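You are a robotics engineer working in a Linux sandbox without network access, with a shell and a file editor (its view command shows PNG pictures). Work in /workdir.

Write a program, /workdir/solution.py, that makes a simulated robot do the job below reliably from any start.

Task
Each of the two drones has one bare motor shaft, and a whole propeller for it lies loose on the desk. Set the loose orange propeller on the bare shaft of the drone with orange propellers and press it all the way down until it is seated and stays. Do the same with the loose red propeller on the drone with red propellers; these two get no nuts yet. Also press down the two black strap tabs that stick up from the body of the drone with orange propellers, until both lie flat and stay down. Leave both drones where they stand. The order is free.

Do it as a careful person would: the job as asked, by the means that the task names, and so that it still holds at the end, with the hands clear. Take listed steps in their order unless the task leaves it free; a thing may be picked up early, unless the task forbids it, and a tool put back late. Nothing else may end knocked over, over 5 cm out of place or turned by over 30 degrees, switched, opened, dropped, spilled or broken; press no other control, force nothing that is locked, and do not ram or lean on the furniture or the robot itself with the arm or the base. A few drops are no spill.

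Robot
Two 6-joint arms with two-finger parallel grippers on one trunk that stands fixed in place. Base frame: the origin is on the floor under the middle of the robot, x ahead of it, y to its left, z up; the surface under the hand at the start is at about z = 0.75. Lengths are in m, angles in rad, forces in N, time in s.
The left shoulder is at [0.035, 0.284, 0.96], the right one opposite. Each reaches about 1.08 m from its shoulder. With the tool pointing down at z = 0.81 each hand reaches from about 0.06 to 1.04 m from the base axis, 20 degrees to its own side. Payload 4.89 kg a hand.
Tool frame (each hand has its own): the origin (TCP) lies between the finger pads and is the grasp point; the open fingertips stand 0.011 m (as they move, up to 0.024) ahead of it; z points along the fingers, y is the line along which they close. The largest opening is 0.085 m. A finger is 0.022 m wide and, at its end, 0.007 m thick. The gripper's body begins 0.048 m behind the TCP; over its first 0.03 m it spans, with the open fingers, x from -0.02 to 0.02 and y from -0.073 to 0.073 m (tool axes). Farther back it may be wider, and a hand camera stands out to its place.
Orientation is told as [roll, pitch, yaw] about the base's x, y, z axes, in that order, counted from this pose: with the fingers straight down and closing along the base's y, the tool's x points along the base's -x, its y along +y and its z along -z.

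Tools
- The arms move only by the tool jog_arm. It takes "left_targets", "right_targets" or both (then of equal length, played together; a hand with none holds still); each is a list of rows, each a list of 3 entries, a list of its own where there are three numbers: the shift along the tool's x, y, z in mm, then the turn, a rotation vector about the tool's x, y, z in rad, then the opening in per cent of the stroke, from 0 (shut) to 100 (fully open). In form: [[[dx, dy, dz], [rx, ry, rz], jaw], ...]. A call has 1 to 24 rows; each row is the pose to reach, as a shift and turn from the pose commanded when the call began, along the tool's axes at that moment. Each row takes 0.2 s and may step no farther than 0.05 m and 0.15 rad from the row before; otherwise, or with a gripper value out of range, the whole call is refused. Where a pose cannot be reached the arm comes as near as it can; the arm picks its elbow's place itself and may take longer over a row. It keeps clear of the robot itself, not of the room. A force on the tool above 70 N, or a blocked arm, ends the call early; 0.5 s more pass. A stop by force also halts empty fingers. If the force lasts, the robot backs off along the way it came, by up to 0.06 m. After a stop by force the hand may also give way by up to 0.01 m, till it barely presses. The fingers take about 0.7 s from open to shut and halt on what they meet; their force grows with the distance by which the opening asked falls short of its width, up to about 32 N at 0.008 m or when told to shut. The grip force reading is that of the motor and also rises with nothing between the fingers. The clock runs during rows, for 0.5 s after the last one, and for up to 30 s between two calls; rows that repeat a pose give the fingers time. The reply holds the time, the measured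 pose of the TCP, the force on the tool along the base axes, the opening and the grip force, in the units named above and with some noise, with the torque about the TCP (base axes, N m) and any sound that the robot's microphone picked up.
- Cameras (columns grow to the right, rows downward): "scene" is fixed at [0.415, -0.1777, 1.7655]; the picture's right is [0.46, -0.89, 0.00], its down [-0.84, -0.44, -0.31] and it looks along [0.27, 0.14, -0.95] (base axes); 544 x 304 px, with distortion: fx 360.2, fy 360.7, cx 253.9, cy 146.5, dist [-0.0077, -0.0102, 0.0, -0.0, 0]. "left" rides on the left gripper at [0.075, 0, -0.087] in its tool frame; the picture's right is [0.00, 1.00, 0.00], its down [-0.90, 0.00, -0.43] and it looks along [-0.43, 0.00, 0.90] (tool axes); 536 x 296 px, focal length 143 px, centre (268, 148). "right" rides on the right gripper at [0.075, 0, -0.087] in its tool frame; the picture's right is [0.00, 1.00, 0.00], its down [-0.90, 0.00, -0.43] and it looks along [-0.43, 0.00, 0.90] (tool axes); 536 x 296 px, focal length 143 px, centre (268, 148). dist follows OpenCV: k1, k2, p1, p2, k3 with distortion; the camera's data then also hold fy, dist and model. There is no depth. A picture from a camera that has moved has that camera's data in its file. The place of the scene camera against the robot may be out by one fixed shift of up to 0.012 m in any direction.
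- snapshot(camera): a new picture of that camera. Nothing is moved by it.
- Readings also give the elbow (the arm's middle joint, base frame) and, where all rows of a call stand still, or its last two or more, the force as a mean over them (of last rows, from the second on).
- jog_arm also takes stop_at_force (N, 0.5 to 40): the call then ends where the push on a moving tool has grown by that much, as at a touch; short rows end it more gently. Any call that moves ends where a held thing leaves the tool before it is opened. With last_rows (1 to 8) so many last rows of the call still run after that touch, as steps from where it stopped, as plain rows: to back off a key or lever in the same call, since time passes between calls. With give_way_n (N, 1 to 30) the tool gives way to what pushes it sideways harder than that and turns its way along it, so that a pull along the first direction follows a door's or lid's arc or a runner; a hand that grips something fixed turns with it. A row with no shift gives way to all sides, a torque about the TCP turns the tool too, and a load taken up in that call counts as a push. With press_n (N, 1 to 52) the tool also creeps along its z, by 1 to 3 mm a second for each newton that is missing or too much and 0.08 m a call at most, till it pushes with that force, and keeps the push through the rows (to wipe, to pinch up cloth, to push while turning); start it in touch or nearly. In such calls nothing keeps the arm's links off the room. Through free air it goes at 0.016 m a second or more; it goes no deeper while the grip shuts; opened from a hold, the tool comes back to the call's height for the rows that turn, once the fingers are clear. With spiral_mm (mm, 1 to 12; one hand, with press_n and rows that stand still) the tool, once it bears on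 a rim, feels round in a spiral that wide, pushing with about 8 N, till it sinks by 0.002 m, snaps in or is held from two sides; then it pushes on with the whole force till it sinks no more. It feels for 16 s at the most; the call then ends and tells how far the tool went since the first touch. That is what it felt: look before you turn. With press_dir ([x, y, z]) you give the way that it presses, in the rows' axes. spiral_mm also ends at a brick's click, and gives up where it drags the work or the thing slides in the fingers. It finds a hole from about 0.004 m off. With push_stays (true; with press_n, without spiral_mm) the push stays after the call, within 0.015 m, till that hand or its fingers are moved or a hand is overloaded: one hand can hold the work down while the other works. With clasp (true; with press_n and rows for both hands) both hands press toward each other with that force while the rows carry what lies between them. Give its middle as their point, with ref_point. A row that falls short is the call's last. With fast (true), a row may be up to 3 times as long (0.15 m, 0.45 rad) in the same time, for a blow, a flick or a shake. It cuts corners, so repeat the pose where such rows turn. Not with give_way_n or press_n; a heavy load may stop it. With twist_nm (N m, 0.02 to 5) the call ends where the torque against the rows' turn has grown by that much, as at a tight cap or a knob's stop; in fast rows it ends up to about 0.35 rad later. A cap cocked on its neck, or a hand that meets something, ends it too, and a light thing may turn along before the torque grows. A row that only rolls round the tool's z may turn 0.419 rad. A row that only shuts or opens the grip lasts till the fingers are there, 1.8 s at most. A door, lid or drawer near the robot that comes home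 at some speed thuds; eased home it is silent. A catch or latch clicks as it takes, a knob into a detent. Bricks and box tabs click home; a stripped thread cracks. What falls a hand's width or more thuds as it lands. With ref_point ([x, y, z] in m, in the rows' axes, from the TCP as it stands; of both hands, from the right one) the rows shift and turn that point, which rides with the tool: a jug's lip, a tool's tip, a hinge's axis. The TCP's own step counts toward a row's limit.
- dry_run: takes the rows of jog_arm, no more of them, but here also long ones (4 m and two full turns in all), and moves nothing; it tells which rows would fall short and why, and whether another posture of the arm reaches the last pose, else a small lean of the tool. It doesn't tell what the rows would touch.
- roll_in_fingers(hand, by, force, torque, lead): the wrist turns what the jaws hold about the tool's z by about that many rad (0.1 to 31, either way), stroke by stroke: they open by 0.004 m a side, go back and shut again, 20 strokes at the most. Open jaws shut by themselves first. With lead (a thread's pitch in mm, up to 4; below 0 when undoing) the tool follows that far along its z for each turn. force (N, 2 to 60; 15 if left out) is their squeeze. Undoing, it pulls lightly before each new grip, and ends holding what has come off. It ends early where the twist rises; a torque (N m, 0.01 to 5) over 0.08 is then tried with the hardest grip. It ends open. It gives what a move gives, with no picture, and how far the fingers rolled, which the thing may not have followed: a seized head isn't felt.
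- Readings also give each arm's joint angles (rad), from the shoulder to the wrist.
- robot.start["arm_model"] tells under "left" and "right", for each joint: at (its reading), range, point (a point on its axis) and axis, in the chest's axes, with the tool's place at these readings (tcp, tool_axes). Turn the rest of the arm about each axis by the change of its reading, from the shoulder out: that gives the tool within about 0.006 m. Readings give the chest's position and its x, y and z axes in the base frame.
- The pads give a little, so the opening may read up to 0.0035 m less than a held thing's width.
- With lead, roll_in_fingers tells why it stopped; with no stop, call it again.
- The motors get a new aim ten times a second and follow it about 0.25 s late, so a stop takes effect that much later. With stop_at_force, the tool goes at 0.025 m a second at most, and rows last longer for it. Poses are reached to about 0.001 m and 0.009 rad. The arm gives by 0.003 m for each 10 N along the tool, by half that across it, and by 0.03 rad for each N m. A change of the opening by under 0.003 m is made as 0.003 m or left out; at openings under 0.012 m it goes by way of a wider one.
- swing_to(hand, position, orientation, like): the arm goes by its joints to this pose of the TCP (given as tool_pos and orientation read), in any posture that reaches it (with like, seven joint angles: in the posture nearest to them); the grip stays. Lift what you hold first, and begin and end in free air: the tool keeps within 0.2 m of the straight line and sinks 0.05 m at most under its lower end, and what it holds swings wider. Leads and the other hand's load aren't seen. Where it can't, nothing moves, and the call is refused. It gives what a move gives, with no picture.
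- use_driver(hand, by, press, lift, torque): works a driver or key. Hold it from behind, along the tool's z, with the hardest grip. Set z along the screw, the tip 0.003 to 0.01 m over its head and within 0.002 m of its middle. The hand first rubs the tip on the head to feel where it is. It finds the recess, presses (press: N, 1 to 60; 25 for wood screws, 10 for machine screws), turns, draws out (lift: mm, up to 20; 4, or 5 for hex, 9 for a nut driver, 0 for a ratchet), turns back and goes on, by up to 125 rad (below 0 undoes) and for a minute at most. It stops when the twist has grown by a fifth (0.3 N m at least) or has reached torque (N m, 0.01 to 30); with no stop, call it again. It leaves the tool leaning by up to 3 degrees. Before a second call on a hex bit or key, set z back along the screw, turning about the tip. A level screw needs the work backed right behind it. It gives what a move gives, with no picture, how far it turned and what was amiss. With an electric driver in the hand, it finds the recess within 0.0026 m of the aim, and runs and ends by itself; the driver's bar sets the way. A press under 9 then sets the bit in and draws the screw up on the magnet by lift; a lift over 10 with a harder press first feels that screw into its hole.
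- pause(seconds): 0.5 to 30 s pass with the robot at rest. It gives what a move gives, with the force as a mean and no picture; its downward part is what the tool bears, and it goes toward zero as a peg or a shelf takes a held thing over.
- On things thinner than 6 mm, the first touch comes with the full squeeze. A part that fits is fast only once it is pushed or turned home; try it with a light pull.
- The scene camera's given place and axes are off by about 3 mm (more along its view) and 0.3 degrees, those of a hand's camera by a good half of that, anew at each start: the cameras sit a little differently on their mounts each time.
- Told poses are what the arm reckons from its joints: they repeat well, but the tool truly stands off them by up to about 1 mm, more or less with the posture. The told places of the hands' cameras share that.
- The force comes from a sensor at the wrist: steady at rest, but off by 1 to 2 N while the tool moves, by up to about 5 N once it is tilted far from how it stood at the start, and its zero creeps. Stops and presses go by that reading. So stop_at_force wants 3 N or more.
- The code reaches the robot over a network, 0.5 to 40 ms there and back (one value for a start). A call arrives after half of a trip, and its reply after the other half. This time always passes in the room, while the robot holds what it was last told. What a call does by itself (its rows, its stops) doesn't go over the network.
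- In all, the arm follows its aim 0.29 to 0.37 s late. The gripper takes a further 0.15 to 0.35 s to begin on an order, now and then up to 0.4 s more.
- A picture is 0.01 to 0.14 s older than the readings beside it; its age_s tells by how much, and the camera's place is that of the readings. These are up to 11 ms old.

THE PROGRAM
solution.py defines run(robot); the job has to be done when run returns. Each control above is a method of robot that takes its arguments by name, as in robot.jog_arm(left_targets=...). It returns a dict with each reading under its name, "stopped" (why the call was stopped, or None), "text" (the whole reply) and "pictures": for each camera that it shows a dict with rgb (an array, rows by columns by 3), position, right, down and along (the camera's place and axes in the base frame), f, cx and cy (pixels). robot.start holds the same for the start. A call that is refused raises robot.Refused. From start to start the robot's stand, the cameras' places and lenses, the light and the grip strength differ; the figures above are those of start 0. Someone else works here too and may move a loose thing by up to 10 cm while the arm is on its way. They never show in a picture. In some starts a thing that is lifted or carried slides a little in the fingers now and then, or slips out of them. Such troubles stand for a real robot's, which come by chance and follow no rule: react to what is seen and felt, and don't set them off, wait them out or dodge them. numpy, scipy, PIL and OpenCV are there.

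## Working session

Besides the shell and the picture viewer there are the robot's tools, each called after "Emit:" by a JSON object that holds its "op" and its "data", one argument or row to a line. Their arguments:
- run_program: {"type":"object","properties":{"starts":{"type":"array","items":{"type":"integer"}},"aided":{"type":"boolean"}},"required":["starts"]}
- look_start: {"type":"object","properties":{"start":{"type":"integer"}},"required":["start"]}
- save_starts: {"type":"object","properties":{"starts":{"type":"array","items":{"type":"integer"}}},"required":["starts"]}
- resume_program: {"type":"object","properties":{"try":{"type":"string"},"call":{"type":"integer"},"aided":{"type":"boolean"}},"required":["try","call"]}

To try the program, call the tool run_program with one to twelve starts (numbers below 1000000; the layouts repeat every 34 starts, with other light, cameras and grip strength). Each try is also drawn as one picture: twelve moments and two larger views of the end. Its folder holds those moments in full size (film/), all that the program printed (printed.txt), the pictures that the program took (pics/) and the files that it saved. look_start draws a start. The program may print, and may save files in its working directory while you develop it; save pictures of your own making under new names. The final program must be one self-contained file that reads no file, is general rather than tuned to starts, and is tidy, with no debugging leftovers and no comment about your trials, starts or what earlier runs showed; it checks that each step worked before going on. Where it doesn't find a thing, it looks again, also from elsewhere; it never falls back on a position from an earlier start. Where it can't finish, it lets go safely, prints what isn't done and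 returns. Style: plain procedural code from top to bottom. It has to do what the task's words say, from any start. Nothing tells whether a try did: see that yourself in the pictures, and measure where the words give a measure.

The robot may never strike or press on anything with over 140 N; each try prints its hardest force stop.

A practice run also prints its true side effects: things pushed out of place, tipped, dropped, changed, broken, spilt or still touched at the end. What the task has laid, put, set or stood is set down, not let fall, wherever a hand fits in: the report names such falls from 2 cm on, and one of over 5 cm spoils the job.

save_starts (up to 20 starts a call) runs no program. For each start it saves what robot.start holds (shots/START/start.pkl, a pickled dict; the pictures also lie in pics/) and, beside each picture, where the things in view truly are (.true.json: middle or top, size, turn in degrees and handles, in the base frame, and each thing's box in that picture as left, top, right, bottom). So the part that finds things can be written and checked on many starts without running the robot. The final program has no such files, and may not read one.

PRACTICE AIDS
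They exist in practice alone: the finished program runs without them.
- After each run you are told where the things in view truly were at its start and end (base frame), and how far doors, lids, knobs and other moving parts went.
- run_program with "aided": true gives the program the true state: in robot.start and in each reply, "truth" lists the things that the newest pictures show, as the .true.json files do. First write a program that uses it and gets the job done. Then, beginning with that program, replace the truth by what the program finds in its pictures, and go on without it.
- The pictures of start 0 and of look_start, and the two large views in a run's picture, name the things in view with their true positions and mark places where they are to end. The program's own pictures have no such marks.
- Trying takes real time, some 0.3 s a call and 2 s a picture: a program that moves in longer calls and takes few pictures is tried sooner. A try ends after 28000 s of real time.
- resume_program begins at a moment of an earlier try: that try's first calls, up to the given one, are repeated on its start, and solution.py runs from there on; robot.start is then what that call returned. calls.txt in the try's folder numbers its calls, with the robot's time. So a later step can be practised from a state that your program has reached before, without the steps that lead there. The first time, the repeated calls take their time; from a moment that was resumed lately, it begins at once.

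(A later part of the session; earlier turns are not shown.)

```bash
cd /workdir && ls && wc -l sol.py && for s in 1 2 52; do echo == $s; grep -E "DROP|RESCUE|MOVED|REAL|tilted|early" runs/065_start$s/log.txt; done
```

```text
base.py
before_wrap.py
cand.py
chk48.py
col.pkl
col_an.py
col_an2.py
col_collect.py
col_rows.pkl
col_trip.pkl
crop.py
dev.py
e1.py
e10.py
e11.py
e12.py
e13.py
e14.py
e15.py
e16.py
e2.py
e20.py
e200.py
e201.py
e202.py
e21.py
e22.py
e23.py
e24.py
e25.py
e26.py
e3.py
e30.py
e31.py
e32.py
e33.py
e34.py
e35.py
e36.py
e37.py
e38.py
e39.py
e4.py
e40.py
e41.py
e42.py
e43.py
e5.py
e6.py
e7.py
e8.py
e9.py
ed.py
fin.sh
final_v6.py
final_v7.py
geo.py
lean.py
lg.sh
low.png
marg.py
mk.sh
mont.py
pics
regress.py
rp.py
runs
see.py
sheet.py
sheet_44.png
sheet_45.png
sheet_46.png
sheet_48.png
sheet_56.png
sheet_57.png
sheet_58.png
sheet_59.png
sheet_60.png
sheet_multi.png
sheet_rest.png
shots
sm.sh
sol.py
sol_v1.py
sol_v2.py
sol_v3.py
sol_v4.py
sol_v5.py
solution.py
start0
stress.py
t.png
t1.py
t10.py
t11.py
t12.py
t13.py
t14.py
t15.py
t16.py
t17.py
t18.py
t2.py
t3.py
t4.py
t5.py
t6.py
t7.py
t8.py
t9.py
truth.py
v1.py
view
vis.py
861 sol.py
== 1
DROP (0.002, -0.002) orange ([0.683, -0.146, 0.786], -96.0, 30, [0.751, 0.821])
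  tilted [0.82  0.1   0.777] 61 0.36 0
  tilted [ 0.684 -0.134  0.779] 34 0.82 3
RESCUE
REAL SLIP
DROP (0.013, 0.006) orange ([0.672, -0.143, 0.767], -104.0, 10, [0.751, 0.783])
  tilted [ 0.674 -0.129  0.77 ] 11 0.78 3
RESCUE
     move_by_hub:737 z 0.783 w 0.0180  ([0.681, -0.153, 0.767], -100.0, 10, [0.751, 0.783]) MOVED 9
     move_by_hub:741 z 0.794 w 0.0109 STOP ([0.646, -0.146, 0.759], -114.0, 1, [0.754, 0.764]) MOVED 2
  DRONE MOVED [0.001 0.    0.046]
  tilted [ 0.648 -0.132  0.762] 7 0.69 3
RESCUE
DROP (0.005, 0.001) orange ([0.675, -0.131, 0.772], 148.0, 30, [0.732, 0.812])
  tilted [0.819 0.106 0.783] 66 0.38 0
  tilted [ 0.686 -0.14   0.782] 36 0.82 3
RESCUE
DROP (0.002, -0.003) orange ([0.68, -0.13, 0.773], 147.0, 30, [0.732, 0.814])
  tilted [ 0.849 -0.031  0.777] 66 0.37 0
  tilted [ 0.691 -0.14   0.781] 36 0.82 3
RESCUE
REAL SLIP
DROP (-0.002, -0.004) red ([0.694, 0.231, 0.764], -48.0, 11, [0.749, 0.778])
  tilted [0.692 0.242 0.769] 21 0.52 3
  tilted [0.691 0.242 0.76 ] 15 0.46 3
  tilted [0.692 0.242 0.766] 16 0.53 3
RESCUE
     move_by_hub:737 z 0.782 w 0.0167  ([0.702, 0.239, 0.765], -49.0, 11, [0.749, 0.781]) MOVED 9
  DRONE MOVED [-0.    -0.    -0.072]
DROP (0.001, 0.003) red ([0.691, 0.216, 0.759], -58.0, 9, [0.744, 0.774])
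  tilted [0.691 0.226 0.756] 29 0.6 3
RESCUE
     move_by_hub:737 z 0.782 w 0.0170  ([0.695, 0.218, 0.759], -59.0, 9, [0.743, 0.775]) MOVED 4
     move_by_hub:741 z 0.787 w 0.0099 STOP ([0.684, 0.229, 0.759], -65.0, 0, [0.755, 0.763]) MOVED 2
  tilted [0.686 0.24  0.759] 5 0.62 3
RESCUE
     move_by_hub:741 z 0.794 w 0.0136  ([0.641, 0.231, 0.77], -65.0, 1, [0.766, 0.775]) MOVED 5
DROP (0.01, 0.003) red ([0.691, 0.216, 0.758], -52.0, 9, [0.743, 0.774])
  tilted [0.689 0.227 0.758] 14 0.71 3
RESCUE
DROP (0.013, -0.001) red ([0.691, 0.21, 0.759], -52.0, 7, [0.746, 0.772])
  tilted [0.689 0.222 0.759] 5 0.67 3
RESCUE
     move_by_hub:737 z 0.782 w 0.0177  ([0.694, 0.212, 0.759], -54.0, 7, [0.746, 0.773]) MOVED 3
  tilted [0.686 0.232 0.759] 5 0.61 3
RESCUE
== 2
DROP (0.011, 0.001) orange ([0.728, -0.188, 0.782], -95.0, 32, [0.751, 0.813])
  tilted [0.764 0.048 0.771] 70 0.54 0
  tilted [ 0.728 -0.176  0.773] 37 0.78 3
RESCUE
     move_by_hub:737 z 0.786 w 0.0230 STOP ([0.73, -0.186, 0.78], -93.0, 30, [0.751, 0.809]) MOVED 2
  tilted [0.764 0.05  0.767] 68 0.48 0
  tilted [ 0.729 -0.173  0.773] 33 0.8 3
RESCUE
     move_by_hub:737 z 0.786 w 0.0176  ([0.735, -0.195, 0.775], -99.0, 15, [0.755, 0.796]) MOVED 13
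  DRONE MOVED [ 0.003 -0.003  0.1  ]
DROP (0.008, 0.006) orange ([0.743, -0.201, 0.782], -86.0, 33, [0.751, 0.814])
  tilted [ 0.74  -0.189  0.775] 36 0.82 3
RESCUE
DROP (0.018, -0.001) orange ([0.741, -0.189, 0.776], -87.0, 25, [0.751, 0.802])
  tilted [ 0.738 -0.176  0.769] 30 0.73 3
RESCUE
     move_by_hub:737 z 0.785 w 0.0173  ([0.742, -0.197, 0.766], -95.0, 10, [0.752, 0.779]) MOVED 4
     move_by_hub:737 z 0.786 w 0.0079  ([0.746, -0.198, 0.765], -94.0, 9, [0.753, 0.777]) MOVED 2
  tilted [ 0.744 -0.184  0.766] 10 0.72 3
RESCUE
  tilted [ 0.742 -0.186  0.767] 13 0.76 3
RESCUE
     move_by_hub:737 z 0.782 w 0.0169  ([0.75, -0.208, 0.766], -92.0, 10, [0.753, 0.779]) MOVED 10
     move_by_hub:737 z 0.782 w 0.0209 STOP ([0.748, -0.208, 0.759], -96.0, 0, [0.755, 0.763]) MOVED 2
  DRONE MOVED [ 0.007 -0.006  0.034]
  tilted [ 0.741 -0.195  0.762] 11 0.68 3
RESCUE
  tilted [ 0.741 -0.195  0.763] 9 0.68 3
RESCUE
DROP (0.008, 0.0) orange ([0.759, -0.218, 0.784], -90.0, 26, [0.753, 0.815])
  tilted [ 0.757 -0.206  0.781] 27 0.8 3
RESCUE
DROP (0.016, 0.004) red ([0.743, 0.159, 0.758], -50.0, 9, [0.742, 0.774])
  tilted [0.742 0.168 0.75 ] 41 0.67 3
RESCUE
  tilted [0.74  0.172 0.758] 17 0.65 3
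RESCUE
     move_by_blade:767 z 0.891 w 0.0004  ([0.74, 0.166, 0.875], -26.0, 74, [0.814, 0.937]) MOVED 10
  DRONE MOVED [ 0.002  0.002 -0.091]
DROP (0.009, -0.002) red ([0.744, 0.173, 0.758], -59.0, 10, [0.742, 0.775])
  tilted [0.743 0.185 0.759] 13 0.74 3
RESCUE
  tilted [0.75  0.19  0.762] 14 0.7 3
RESCUE
     move_by_hub:737 z 0.782 w 0.0173  ([0.757, 0.18, 0.759], -58.0, 12, [0.739, 0.778]) MOVED 4
     move_by_hub:737 z 0.791 w 0.0112 STOP ([0.758, 0.181, 0.763], -58.0, 27, [0.725, 0.801]) MOVED 3
  DRONE MOVED [ 0.035 -0.001 -0.133]
  tilted [0.837 0.155 0.819] 73 0.56 2
RESCUE
  tilted [0.837 0.155 0.82 ] 74 0.57 2
RESCUE
  tilted [0.839 0.153 0.817] 80 0.6 2
RESCUE
  tilted [0.84  0.15  0.813] 81 0.59 2
RESCUE
  tilted [0.837 0.155 0.82 ] 74 0.55 2
RESCUE
  tilted [0.837 0.154 0.819] 74 0.57 2
RESCUE
  tilted [0.84  0.153 0.817] 80 0.57 2
RESCUE
  tilted [0.839 0.153 0.819] 80 0.56 2
RESCUE
  tilted [0.839 0.151 0.815] 81 0.57 2
RESCUE
  tilted [0.839 0.151 0.815] 81 0.59 2
RESCUE
  tilted [0.837 0.154 0.82 ] 73 0.56 2
RESCUE
  tilted [0.837 0.154 0.819] 74 0.57 2
RESCUE
  tilted [0.837 0.153 0.819] 73 0.58 2
RESCUE
  tilted [0.837 0.153 0.819] 74 0.58 2
RESCUE
  tilted [0.839 0.151 0.817] 79 0.57 2
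RESCUE
  tilted [0.838 0.152 0.819] 74 0.56 2
RESCUE
  tilted [0.838 0.15  0.818] 73 0.58 2
RESCUE
  tilted [0.838 0.15  0.818] 74 0.56 2
RESCUE
  tilted [0.838 0.15  0.819] 74 0.57 2
RESCUE
  tilted [0.84  0.145 0.815] 78 0.57 2
RESCUE
  tilted [0.84  0.146 0.819] 80 0.57 2
RESCUE
  tilted [0.839 0.147 0.818] 73 0.57 2
RESCUE
  tilted [0.84  0.146 0.817] 80 0.56 2
RESCUE
  tilted [0.84  0.147 0.819] 80 0.56 2
RESCUE
== 52
DROP (-0.005, -0.001) orange ([0.727, -0.201, 0.785], -103.0, 30, [0.751, 0.82])
  tilted [0.881 0.063 0.761] 68 0.53 0
  tilted [ 0.733 -0.188  0.778] 32 0.8 3
RESCUE
DROP (0.01, -0.006) orange ([0.737, -0.182, 0.78], -94.0, 30, [0.751, 0.81])
  tilted [0.877 0.06  0.769] 67 0.52 0
  tilted [ 0.741 -0.168  0.771] 37 0.81 3
RESCUE
  tilted [ 0.74  -0.169  0.77 ] 41 0.82 3
RESCUE
  tilted [0.876 0.056 0.77 ] 70 0.51 0
  tilted [ 0.74 -0.17  0.77] 34 0.82 3
RESCUE
  tilted [0.874 0.057 0.777] 69 0.54 0
  tilted [ 0.741 -0.17   0.768] 31 0.82 3
RESCUE
     move_by_blade:767 z 0.836 w 0.0161  ([0.737, -0.182, 0.835], -94.0, 26, [0.807, 0.862]) MOVED 4
DROP (0.003, -0.006) orange ([0.748, -0.188, 0.785], -78.0, 37, [0.751, 0.819])
  tilted [ 0.749 -0.177  0.773] 42 0.78 3
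RESCUE
DROP (0.02, -0.0) orange ([0.736, -0.179, 0.778], -93.0, 28, [0.751, 0.806])
  tilted [ 0.739 -0.165  0.77 ] 38 0.78 3
RESCUE
     move_by_blade:767 z 0.836 w 0.0151  ([0.737, -0.177, 0.834], -93.0, 27, [0.809, 0.86]) MOVED 8
  DRONE MOVED [-0.    -0.    -0.068]
DROP (-0.005, -0.002) red ([0.742, 0.188, 0.763], -57.0, 12, [0.746, 0.78])
  tilted [0.745 0.215 0.784] 54 0.38 3
  tilted [0.743 0.202 0.77 ] 20 0.5 3
  tilted [0.742 0.2   0.766] 19 0.54 3
RESCUE
     move_by_hub:737 z 0.782 w 0.0168  ([0.751, 0.194, 0.764], -59.0, 11, [0.749, 0.779]) MOVED 9
     move_by_hub:741 z 0.794 w 0.0137  ([0.715, 0.18, 0.777], -51.0, 10, [0.759, 0.794]) MOVED 2
  DRONE MOVED [-0.001  0.    -0.061]
DROP (-0.012, 0.001) red ([0.728, 0.209, 0.76], -78.0, 8, [0.748, 0.772])
  tilted [0.731 0.22  0.762] 10 0.86 3
RESCUE
DROP (-0.008, 0.002) red ([0.744, 0.195, 0.76], -70.0, 18, [0.733, 0.788])
  tilted [0.747 0.206 0.766] 9 0.63 3
RESCUE
DROP (0.01, -0.003) red ([0.749, 0.186, 0.759], 74.0, 0, [0.755, 0.763])
  tilted [0.738 0.179 0.763] 11 0.7 3
RESCUE
  tilted [0.738 0.179 0.763] 9 0.69 3
RESCUE
  tilted [0.738 0.179 0.764] 10 0.69 3
RESCUE
  tilted [0.743 0.177 0.764] 1 0.79 3
RESCUE
     move_by_blade:758 z 0.787 w 0.0269 STOP ([0.754, 0.185, 0.758], 77.0, 5, [0.749, 0.768]) MOVED 3
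  tilted [0.742 0.177 0.764] 1 0.79 3
RESCUE
```

```bash
cd /workdir && sed -n 1,420p sol.py
```

```text
"""Fits the loose orange and red propellers to their drones and presses the orange drone's strap tabs flat."""
from types import SimpleNamespace

import cv2
import numpy as np
from scipy import ndimage
from scipy.spatial.transform import Rotation

def log(*a, **k): f = open('log.txt', 'a'); print(*a, file=f, **k); f.close() #DEV
DROPS = [] #DEV
UP = np.array([0.0, 0.0, 1.0])
DESK = 0.75

# The hand, in its tool frame.
TOOL_DOWN = np.diag([-1.0, 1.0, -1.0])
CAMERA = np.array([0.075, 0.0, -0.087])
WRIST = np.array([0.0, 0.0, -0.242])
FINGERTIP = 0.024
CORNER = np.array([-0.011, 0.0, FINGERTIP])  # The lowest edge of the fingertips while the hand leans.
LEAN = 0.68  # At this pitch the camera looks straight down between the fingers at a held hub.
PEER = 0.805  # At this pitch it looks straight down past the hub.
FREE_ROWS = 160  # Picture rows from here on show the fingers.

# The left arm, in the base frame.
ARM_FOOT = np.array([0.06, 0.42, 0.96])
WRIST_REACH = 0.885

# A propeller.
HUB_HALF_HEIGHT = 0.004
BLADE_LENGTH = 0.065
BLADES = np.array([(reach * np.cos(angle), reach * np.sin(angle), 0.0)  # Seven points along each blade.
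                   for angle in np.radians([0, 120, 240]) for reach in np.linspace(0.018, 0.054, 7)])
LOOSE_HEIGHT = DESK + 0.006
HELD_WIDTH = (0.0127, 0.0145)
TWIST = {'orange': -0.26, 'red': 0.26}  # The blades' slant lets the fingers farthest over the hub at this turn.

# A drone, in its own frame: u toward the tail, v to the left of that.
MOTORS = np.array([[-0.067, -0.091], [-0.067, 0.091], [0.067, -0.091], [0.067, 0.091]])
FRAME = np.array([(*(share * motor), 0.015) for motor in MOTORS for share in (0.4, 0.6, 0.8, 1.0)]
                 + [(u, 0.0, 0.04) for u in (-0.04, 0.0, 0.04, 0.08)])  # Circles (u, v, radius) that cover it.
MOUNT_AHEAD = 0.049
MOUNTED_HEIGHT = DESK + 0.038
SHAFT_TIP = DESK + 0.0475
STRAP_TOP = DESK + 0.07
TABS = {'nose': (0.006, 0.018), 'tail': (0.051, -0.028)}

TRAVEL_HEIGHT = DESK + 0.15
ATTEMPTS = 16
PROBES = 8
LANDINGS = 3
LOOKOUTS = [(0.78, -0.2), (0.78, 0.2), (0.78, -0.45), (0.78, 0.45), (0.62, -0.25), (0.62, 0.25), (0.78, 0.0)]


# ---------------------------------------------------------------- geometry

def heading(angle):
    angle = np.asarray(angle, float)
    return np.stack([np.cos(angle), np.sin(angle), np.zeros_like(angle)], -1)


def wrapped(angle, period=2 * np.pi):
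    return (angle + period / 2) % period - period / 2


def at_height(place, height):
    return np.array([place[0], place[1], height])


def apart(a, b):
    return np.linalg.norm(np.asarray(a)[..., :2] - np.asarray(b)[..., :2], axis=-1)


def placed(poses, model):
    """Where the points (u, v, z) of a model lie when it stands at the poses (x, y, angle)."""
    x, y, angle = np.moveaxis(np.asarray(poses, float)[..., None, :], -1, 0)
    u, v, z = np.asarray(model, float).T
    cos, sin = np.cos(angle), np.sin(angle)
    return np.stack([x + cos * u - sin * v, y + sin * u + cos * v, z + 0 * x], -1)


def level_grid(middle, half_x, half_y, step):
    x, y = (np.arange(-round(half / step), round(half / step) + 1) * step for half in (half_x, half_y))
    return np.asarray(middle, float) + np.stack([*np.meshgrid(x, y, indexing='ij'), np.zeros((len(x), len(y)))], -1)


def tilt_of(pose):
    return np.linalg.norm(pose[3:5])


def motor_places(pose, height):
    return placed(pose, np.c_[MOTORS, np.full(4, height)])


def tool_axes(orientation):
    return Rotation.from_euler('xyz', orientation).as_matrix() @ TOOL_DOWN


# ---------------------------------------------------------------- seeing

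def channels(picture):
    return np.moveaxis(picture['rgb'], 2, 0).astype(np.float32)


def subdued(picture):
    """The colour channels on a scale that keeps glints from outweighing the shade."""
    return 40 * np.log(channels(picture) + 15)


def pixels(picture, points):
    rays = np.asarray(points, float) - picture['position']
    scale = picture['f'] / np.maximum(rays @ picture['along'], 1e-6)
    return (picture['cy'] - 0.5 + scale * (rays @ picture['down']),
            picture['cx'] - 0.5 + scale * (rays @ picture['right']))


def sample(picture, image, points, order=1):
    return ndimage.map_coordinates(image, pixels(picture, points), order=order, mode='nearest', prefilter=False)


def in_view(picture, points):
    row, column = pixels(picture, points)
    return (row >= 0) & (row < FREE_ROWS) & (column >= 0) & (column < picture['rgb'].shape[1] - 1)


def best_poses(score, tries, steps, spacing, count):
    """The best few poses (x, y, angle) among the tries that lie well apart, each refined and with its score."""
    if len(tries) == 0:
        return []
    values = np.concatenate([score(part) for part in np.array_split(tries, len(tries) // 5000 + 1)])
    around = np.stack(np.meshgrid(*[np.arange(-2, 3)] * 3), -1).reshape(-1, 3) * steps
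    found = []
    while len(tries) and len(found) < count:
        pose = tries[np.argmax(values)]
        others = apart(tries, pose) > spacing
        tries, values = tries[others], values[others]
        for scale in (1, 1, 0.5, 0.25, 0.125):
            pose = pose + scale * around[np.argmax(score(pose + scale * around))]
        found.append((pose, score(pose[None])[0]))
    return sorted(found, key=lambda entry: -entry[1])


def best_place(score, guess, reach):
    """The place level with the guess and within reach of it that scores best, with its score."""
    step = 0.0006
    while step > 2e-5:
        tries = level_grid(guess, reach, reach, step).reshape(-1, 3)
        values = score(tries)
        guess, reach, step = tries[np.argmax(values)], step, step / 3
    return guess, values.max()


def drones_in(picture):
    """Poses where four dark arms and an orange camera mount show."""
    red, green, blue = channels(picture)
    orange, dark = np.clip(red - blue, 0, 80) / 80, -np.log(np.maximum(green, blue) + 20)
    along = np.concatenate([np.linspace(0.42, 0.72, 5)[:, None] * motor for motor in MOTORS])
    across = along[:, ::-1] * [1, -1] / np.linalg.norm(along, axis=1, keepdims=True)
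    arm_edges = [np.c_[np.r_[along + side * across, along - side * across], np.full(40, DESK + 0.012)]
                 for side in (0.0035, 0.0105)]
    rim = np.array([(-1, -0.5), (-1, 0.5), (1, -0.5), (1, 0.5), (-0.5, -1), (0.5, -1), (-0.5, 1), (0.5, 1)])
    mount_edges = [np.c_[rim * half - [MOUNT_AHEAD, 0], np.full(8, DESK + 0.05)]
                   for half in ((0.016, 0.012), (0.024, 0.020))]

    def score(poses):
        arms = np.subtract(*(sample(picture, dark, placed(poses, points)) for points in arm_edges))
        mount = np.subtract(*(sample(picture, orange, placed(poses, points)) for points in mount_edges))
        return 0.7 * np.tanh(arms / 0.6).mean(1) + 0.3 * mount.mean(1)

    grid = level_grid(at_height(picture['position'], DESK + 0.05), 0.3, 0.45, 0.004)
    mounts = grid[cv2.blur(sample(picture, orange, grid) * in_view(picture, grid), (6, 6)) > 0.35]
    angles = np.radians(np.arange(-180, 180, 5))
    tries = mounts[:, None] + MOUNT_AHEAD * heading(angles)
    tries[..., 2] = angles
    return best_poses(score, tries.reshape(-1, 3), (0.002, 0.002, 0.03), 0.12, 3)


def along_blades(picture, image, blades):
    """An image's values on the blades and to either side of them, for many placings of BLADES."""
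    lines = blades.reshape(len(blades), 3, -1, 3)
    across = np.cross(lines[:, :, -1:] - lines[:, :, :1], lines[:, :, 3:4] - picture['position'])
    across /= np.linalg.norm(across, axis=-1, keepdims=True)
    values = [sample(picture, image, lines + offset * across) for offset in (-0.0025, 0.0025, -0.012, 0.012)]
    return values[:2], values[2:]


def blade_scores(picture, blades, coldest=-255):
    """How much warmer than its surroundings each of the three blades looks, for many placings of BLADES."""
    red, green, blue = channels(picture)
    on, beside = along_blades(picture, np.maximum(red - 0.35 * (green + blue), coldest), blades)
    return np.tanh((np.mean(on, 0) - np.max(beside, 0)) / 27).mean(2)


def hub_scores(picture, hubs):
    """How much these places look like a hub, which is a small disc of deep red on both kinds of propeller."""
    red, green, _ = channels(picture)
    depth = np.maximum(red - green, 0) / (red + green + 40)
    return sample(picture, ndimage.gaussian_filter(depth, 2) - ndimage.gaussian_filter(depth, 7), hubs) / 0.3


def propellers_at(picture, hubs, height, count):
    """Poses of level propellers at or near these hub places."""
    def score(poses):
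        blades = blade_scores(picture, placed(poses, BLADES + height * UP))
        return (blades.mean(1) + blades.min(1)) / 2

    angles = np.radians(np.arange(0, 120, 8))
    tries = np.c_[np.repeat(hubs[:, :2], len(angles), 0), np.tile(angles, len(hubs))]
    return best_poses(score, tries, (0.0015, 0.0015, 0.05), 0.03, count)


def blade_colour(picture, blades):
    """Orange blades are yellower than their surroundings and red ones are not, whatever the camera's colour cast."""
    _, green, blue = channels(picture)
    on, beside = along_blades(picture, (green - blue) / (green + blue + 20), blades)
    return 'orange' if np.percentile(on, 75) - np.median(beside) > 0.1 else 'red'


def loose_propellers_in(picture, colour, other_motors):
    """Poses of propellers of this colour that are not on one of the other motors, the clearest first."""
    red, green, _ = channels(picture)
    camera = picture['position']
    behind = camera + (other_motors - camera) * (camera[2] - LOOSE_HEIGHT) / (camera[2] - MOUNTED_HEIGHT)
    grid = level_grid(at_height(camera, LOOSE_HEIGHT), 0.25, 0.45, 0.004)
    redness = cv2.blur(sample(picture, red - green, grid), (7, 7))
    likely = grid[(redness > cv2.blur(redness, (31, 31)) + 4) & in_view(picture, grid)]
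    likely = likely[apart(likely[:, None], behind).min(1) > 0.04]
    found = propellers_at(picture, likely, LOOSE_HEIGHT, 4)
    return [pose for pose, score in found if score > 0.45 and apart(pose, behind).min() > 0.04
            and blade_colour(picture, placed([pose], BLADES + LOOSE_HEIGHT * UP)) == colour]


def tilted(poses, model):
    """Where the points of a model lie at the poses (x, y, z, tilt about x, tilt about y, angle)."""
    turns = Rotation.from_rotvec(poses[:, 3:] * [1, 1, 0]) * Rotation.from_rotvec(poses[:, 3:] * [0, 0, 1])
    return poses[:, None, :3] + np.einsum('nij,kj->nki', turns.as_matrix(), model)


def tilted_propeller_in(pictures, place, other_motors):
    """The pose in space near a place that fits several pictures of a propeller best, with its score."""
    grid = np.stack([level_grid(at_height(place, height), 0.08, 0.08, 0.002)
                     for height in np.arange(LOOSE_HEIGHT, STRAP_TOP + 0.01, 0.003)])
    likeness = np.min([hub_scores(picture, grid) for picture in pictures], 0)
    peaks = likeness == ndimage.maximum_filter(likeness, (1, 7, 7))
    peaks &= apart(grid[..., None, :], other_motors).min(-1) > 0.04
    hubs = grid[peaks][np.argsort(-likeness[peaks])[:60]]
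    dice = np.random.default_rng(0)
    poses = np.c_[np.repeat(hubs, 700, 0), dice.uniform(-1.05, 1.05, (700 * len(hubs), 3))]
    for scale in np.geomspace(1, 0.1, 8):
        blades = tilted(poses, BLADES)
        # Nothing counts as colder than black here, or a drone's arm on the green mat would pass for a blade.
        scores = np.mean([0.4 * hub_scores(picture, poses[:, :3]) + 0.6 * blade_scores(picture, blades, 12).mean(1)
                          for picture in pictures], 0)
        best = poses[np.argsort(-scores)[:200]]
        changes = dice.normal(size=(20 * len(best), 6)) * [0.0015, 0.0015, 0.003, 0.15, 0.15, 0.1]
        poses = np.r_[best, np.repeat(best, 20, 0) + scale * changes]
    return best[0], scores.max()


def ring_centre(picture, images, guess, radius, reach):
    """The centre about which the images are most nearly the same all round, and how nearly (0 to 1)."""
    radii = np.linspace(0.1, 1, 12)
    rings = radii[:, None, None] * radius * heading(np.arange(32) * np.pi / 16)
    weights = np.sqrt(radii) / np.sqrt(radii).sum()

    def score(centres):
        between = within = 0
        for image in images:
            values = sample(picture, image, centres[:, None, None] + rings, 3)
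            means = values.mean(2)
            between = between + (means - (means @ weights)[:, None]) ** 2 @ weights
            within = within + values.var(2) @ weights
        return between / (between + within + 4.0)

    return best_place(score, guess, reach)


def dark_spot(picture, image, guess, reach, inner, outer):
    """The place where a small circle is darkest against an evenly bright wider one, and by how much."""
    circle = heading(np.arange(16) * np.pi / 8)

    def score(centres):
        middle, rim = (sample(picture, image, centres[:, None] + radius * circle, 3) for radius in (inner, outer))
        return rim.mean(1) - 0.5 * rim.std(1) - middle.mean(1)

    return best_place(score, guess, reach)


def tip_in(picture, guess):
    """The tip of a shaft seen from above, or None."""
    tip, score = ring_centre(picture, subdued(picture), guess, 0.0035, 0.0025)
    log('  tip', np.round(tip * 1000, 1), np.round((tip - guess)[:2] * 1000, 1), round(score, 2)) #DEV
    return tip if score > 0.3 else None


def motor_in(picture, guess):
    """The middle of a bare motor seen from above, or None."""
    motor, roundness = ring_centre(picture, subdued(picture), guess, 0.018, 0.007)
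    log('  shaft', np.round(motor * 1000, 1), round(roundness, 2)) #DEV
    return motor if roundness > 0.2 else None


def hole_in(picture, guess, reach):
    """The hole of a propeller's hub seen from above, or None."""
    red, green, _ = channels(picture)
    spot, contrast = dark_spot(picture, np.log((red + 15) / (green + 15)), guess, reach, 0.0012, 0.0042)
    hole, score = ring_centre(picture, [red - green], spot, 0.0048, 0.0006)
    if score < 0.9 or contrast < 0.4: log('  hole', np.round(hole * 1000, 1), np.round((hole - guess)[:2] * 1000, 1), round(contrast, 2), round(score, 2)) #DEV
    return hole if contrast > 0.05 and score > 0.65 else None


def raised_tabs(picture, pose):
    """The tabs whose white print does not face up, as it does when they lie flat."""
    grey = channels(picture).min(0)
    raised = []
    for name, (u, v) in TABS.items():
        patches = [level_grid([u, middle, STRAP_TOP], 0.005, half, 0.001).reshape(-1, 3)
                   for middle, half in ((0.85 * v, 0.012), (v - np.sign(v) * 0.03, 0.005))]
        label, strap = (sample(picture, grey, placed(pose, patch)) for patch in patches)
        log('  tab', name, np.percentile(label, 75) - np.median(strap)) #DEV
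        if np.percentile(label, 75) < np.median(strap) + 50:
            raised.append(name)
    return raised


# ---------------------------------------------------------------- moving

def reading(arm, name):
    return np.array(arm.state[f'{arm.side}_{name}'])


def tool_pose(arm):
    return reading(arm, 'tool_pos'), tool_axes(reading(arm, 'orientation'))


def jog(arm, shifts, turns=None, **options):
    """Plays rows given in the tool's axes and tells why they stopped early, if they did."""
    turns = np.zeros((len(shifts), 3)) if turns is None else turns
    rows = [[(1000 * np.asarray(shift, float)).tolist(), np.asarray(turn).tolist(), arm.opening]
            for shift, turn in zip(shifts, turns)]
    arm.state = arm.robot.jog_arm(**{f'{arm.side}_targets': rows}, **options)
    arm.parked = False
    if arm.state['stopped'] and not options: log('  STOP', arm.state['stopped'], reading(arm, 'tool_pos'), reading(arm, 'grip_width')) #DEV
    return arm.state['stopped']


def move_to(arm, position, yaw, pitch=0.0, step=0.04, **options):
    """Moves the tool on a straight line to a pose in the base frame and tells why it did not get there, if so."""
    for _ in range(4):
        here, axes = tool_pose(arm)
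        start = np.r_[here, reading(arm, 'orientation')]
        change = np.r_[position, 0.0, pitch, yaw] - start
        count = int(np.ceil(max(np.linalg.norm(change[:3]) / step, np.linalg.norm(change[3:]) / 0.115, 1)))
        poses = [start + change * min(row / count, 1) for row in range(1, min(count + 1, 24) + 1)]
        turns = [Rotation.from_matrix(axes.T @ tool_axes(pose[3:])).as_rotvec() for pose in poses]
        if jog(arm, [axes.T @ (pose[:3] - here) for pose in poses], turns, **options):
            return arm.state['stopped']
        if count < 24:
            break
    return 'fell short' if np.linalg.norm(reading(arm, 'tool_pos') - position) > 0.006 else None


def shift(arm, change, step=0.02, **options):
    """Shifts the tool by a vector of the base frame, in rows no longer than step."""
    count = max(1, int(np.ceil(np.linalg.norm(change) / step)))
    rows = np.minimum(np.arange(1, count + 2) / count, 1)[:, None] * change
    return jog(arm, rows @ tool_pose(arm)[1], **options)


def set_fingers(arm, opening):
    arm.opening = float(opening)
    jog(arm, np.zeros((5, 3)))


def rise_to(arm, height):
    missing = height - reading(arm, 'tool_pos')[2]
    return shift(arm, missing * UP, 0.015) if missing > 0.002 else None


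def cross_to(arm, position, yaw, pitch):
    """Moves through free air; a turn that would leave the arm's reach on the way is made nearer to the trunk."""
    stopped = move_to(arm, position, yaw, pitch)
    if stopped == 'fell short' and np.linalg.norm(reading(arm, 'orientation') - [0.0, pitch, yaw]) > 0.1:
        nearer = reading(arm, 'tool_pos') - [0.1, 0.0, 0.0]
        log('  detour', nearer, position, yaw) #DEV
        stopped = move_to(arm, nearer, yaw, pitch) or move_to(arm, position, yaw, pitch)
    return stopped


def travel_to(arm, position, yaw, pitch=0.0, **options):
    """Goes to a pose by a way that stays high until the tool is over it; the options hold for the way down."""
    rise_to(arm, TRAVEL_HEIGHT)
    stopped = cross_to(arm, at_height(position, max(position[2], TRAVEL_HEIGHT)), yaw, pitch)
    return move_to(arm, position, yaw, pitch, **options) if position[2] < TRAVEL_HEIGHT else stopped


def overreach(position, yaw, pitch):
    """The level vector by which a pose of the tool lies beyond the reach of the arm on its side."""
    foot = ARM_FOOT * [1, np.copysign(1, position[1]), 1]
    wrist = at_height(position + tool_axes([0, pitch, yaw]) @ WRIST - foot, 0.0)
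    return wrist * max(0.0, 1 - WRIST_REACH / np.linalg.norm(wrist))


def strain(place, yaw):
    """How awkward it is for the leaning hand to work at a place: its turn, and far more any lack of reach."""
    return abs(yaw) + 300 * np.linalg.norm(overreach(*leaning_at(at_height(place, DESK), yaw)))


def corner_of(arm):
    position, axes = tool_pose(arm)
    return position + axes @ CORNER


def leaning_at(corner, yaw):
    """The tool's position, yaw and pitch that put the leaning fingers' corner at a place."""
    return corner - tool_axes([0, LEAN, yaw]) @ CORNER, yaw, LEAN


def park(arm):
    if not arm.parked:
        rise_to(arm, TRAVEL_HEIGHT)
```

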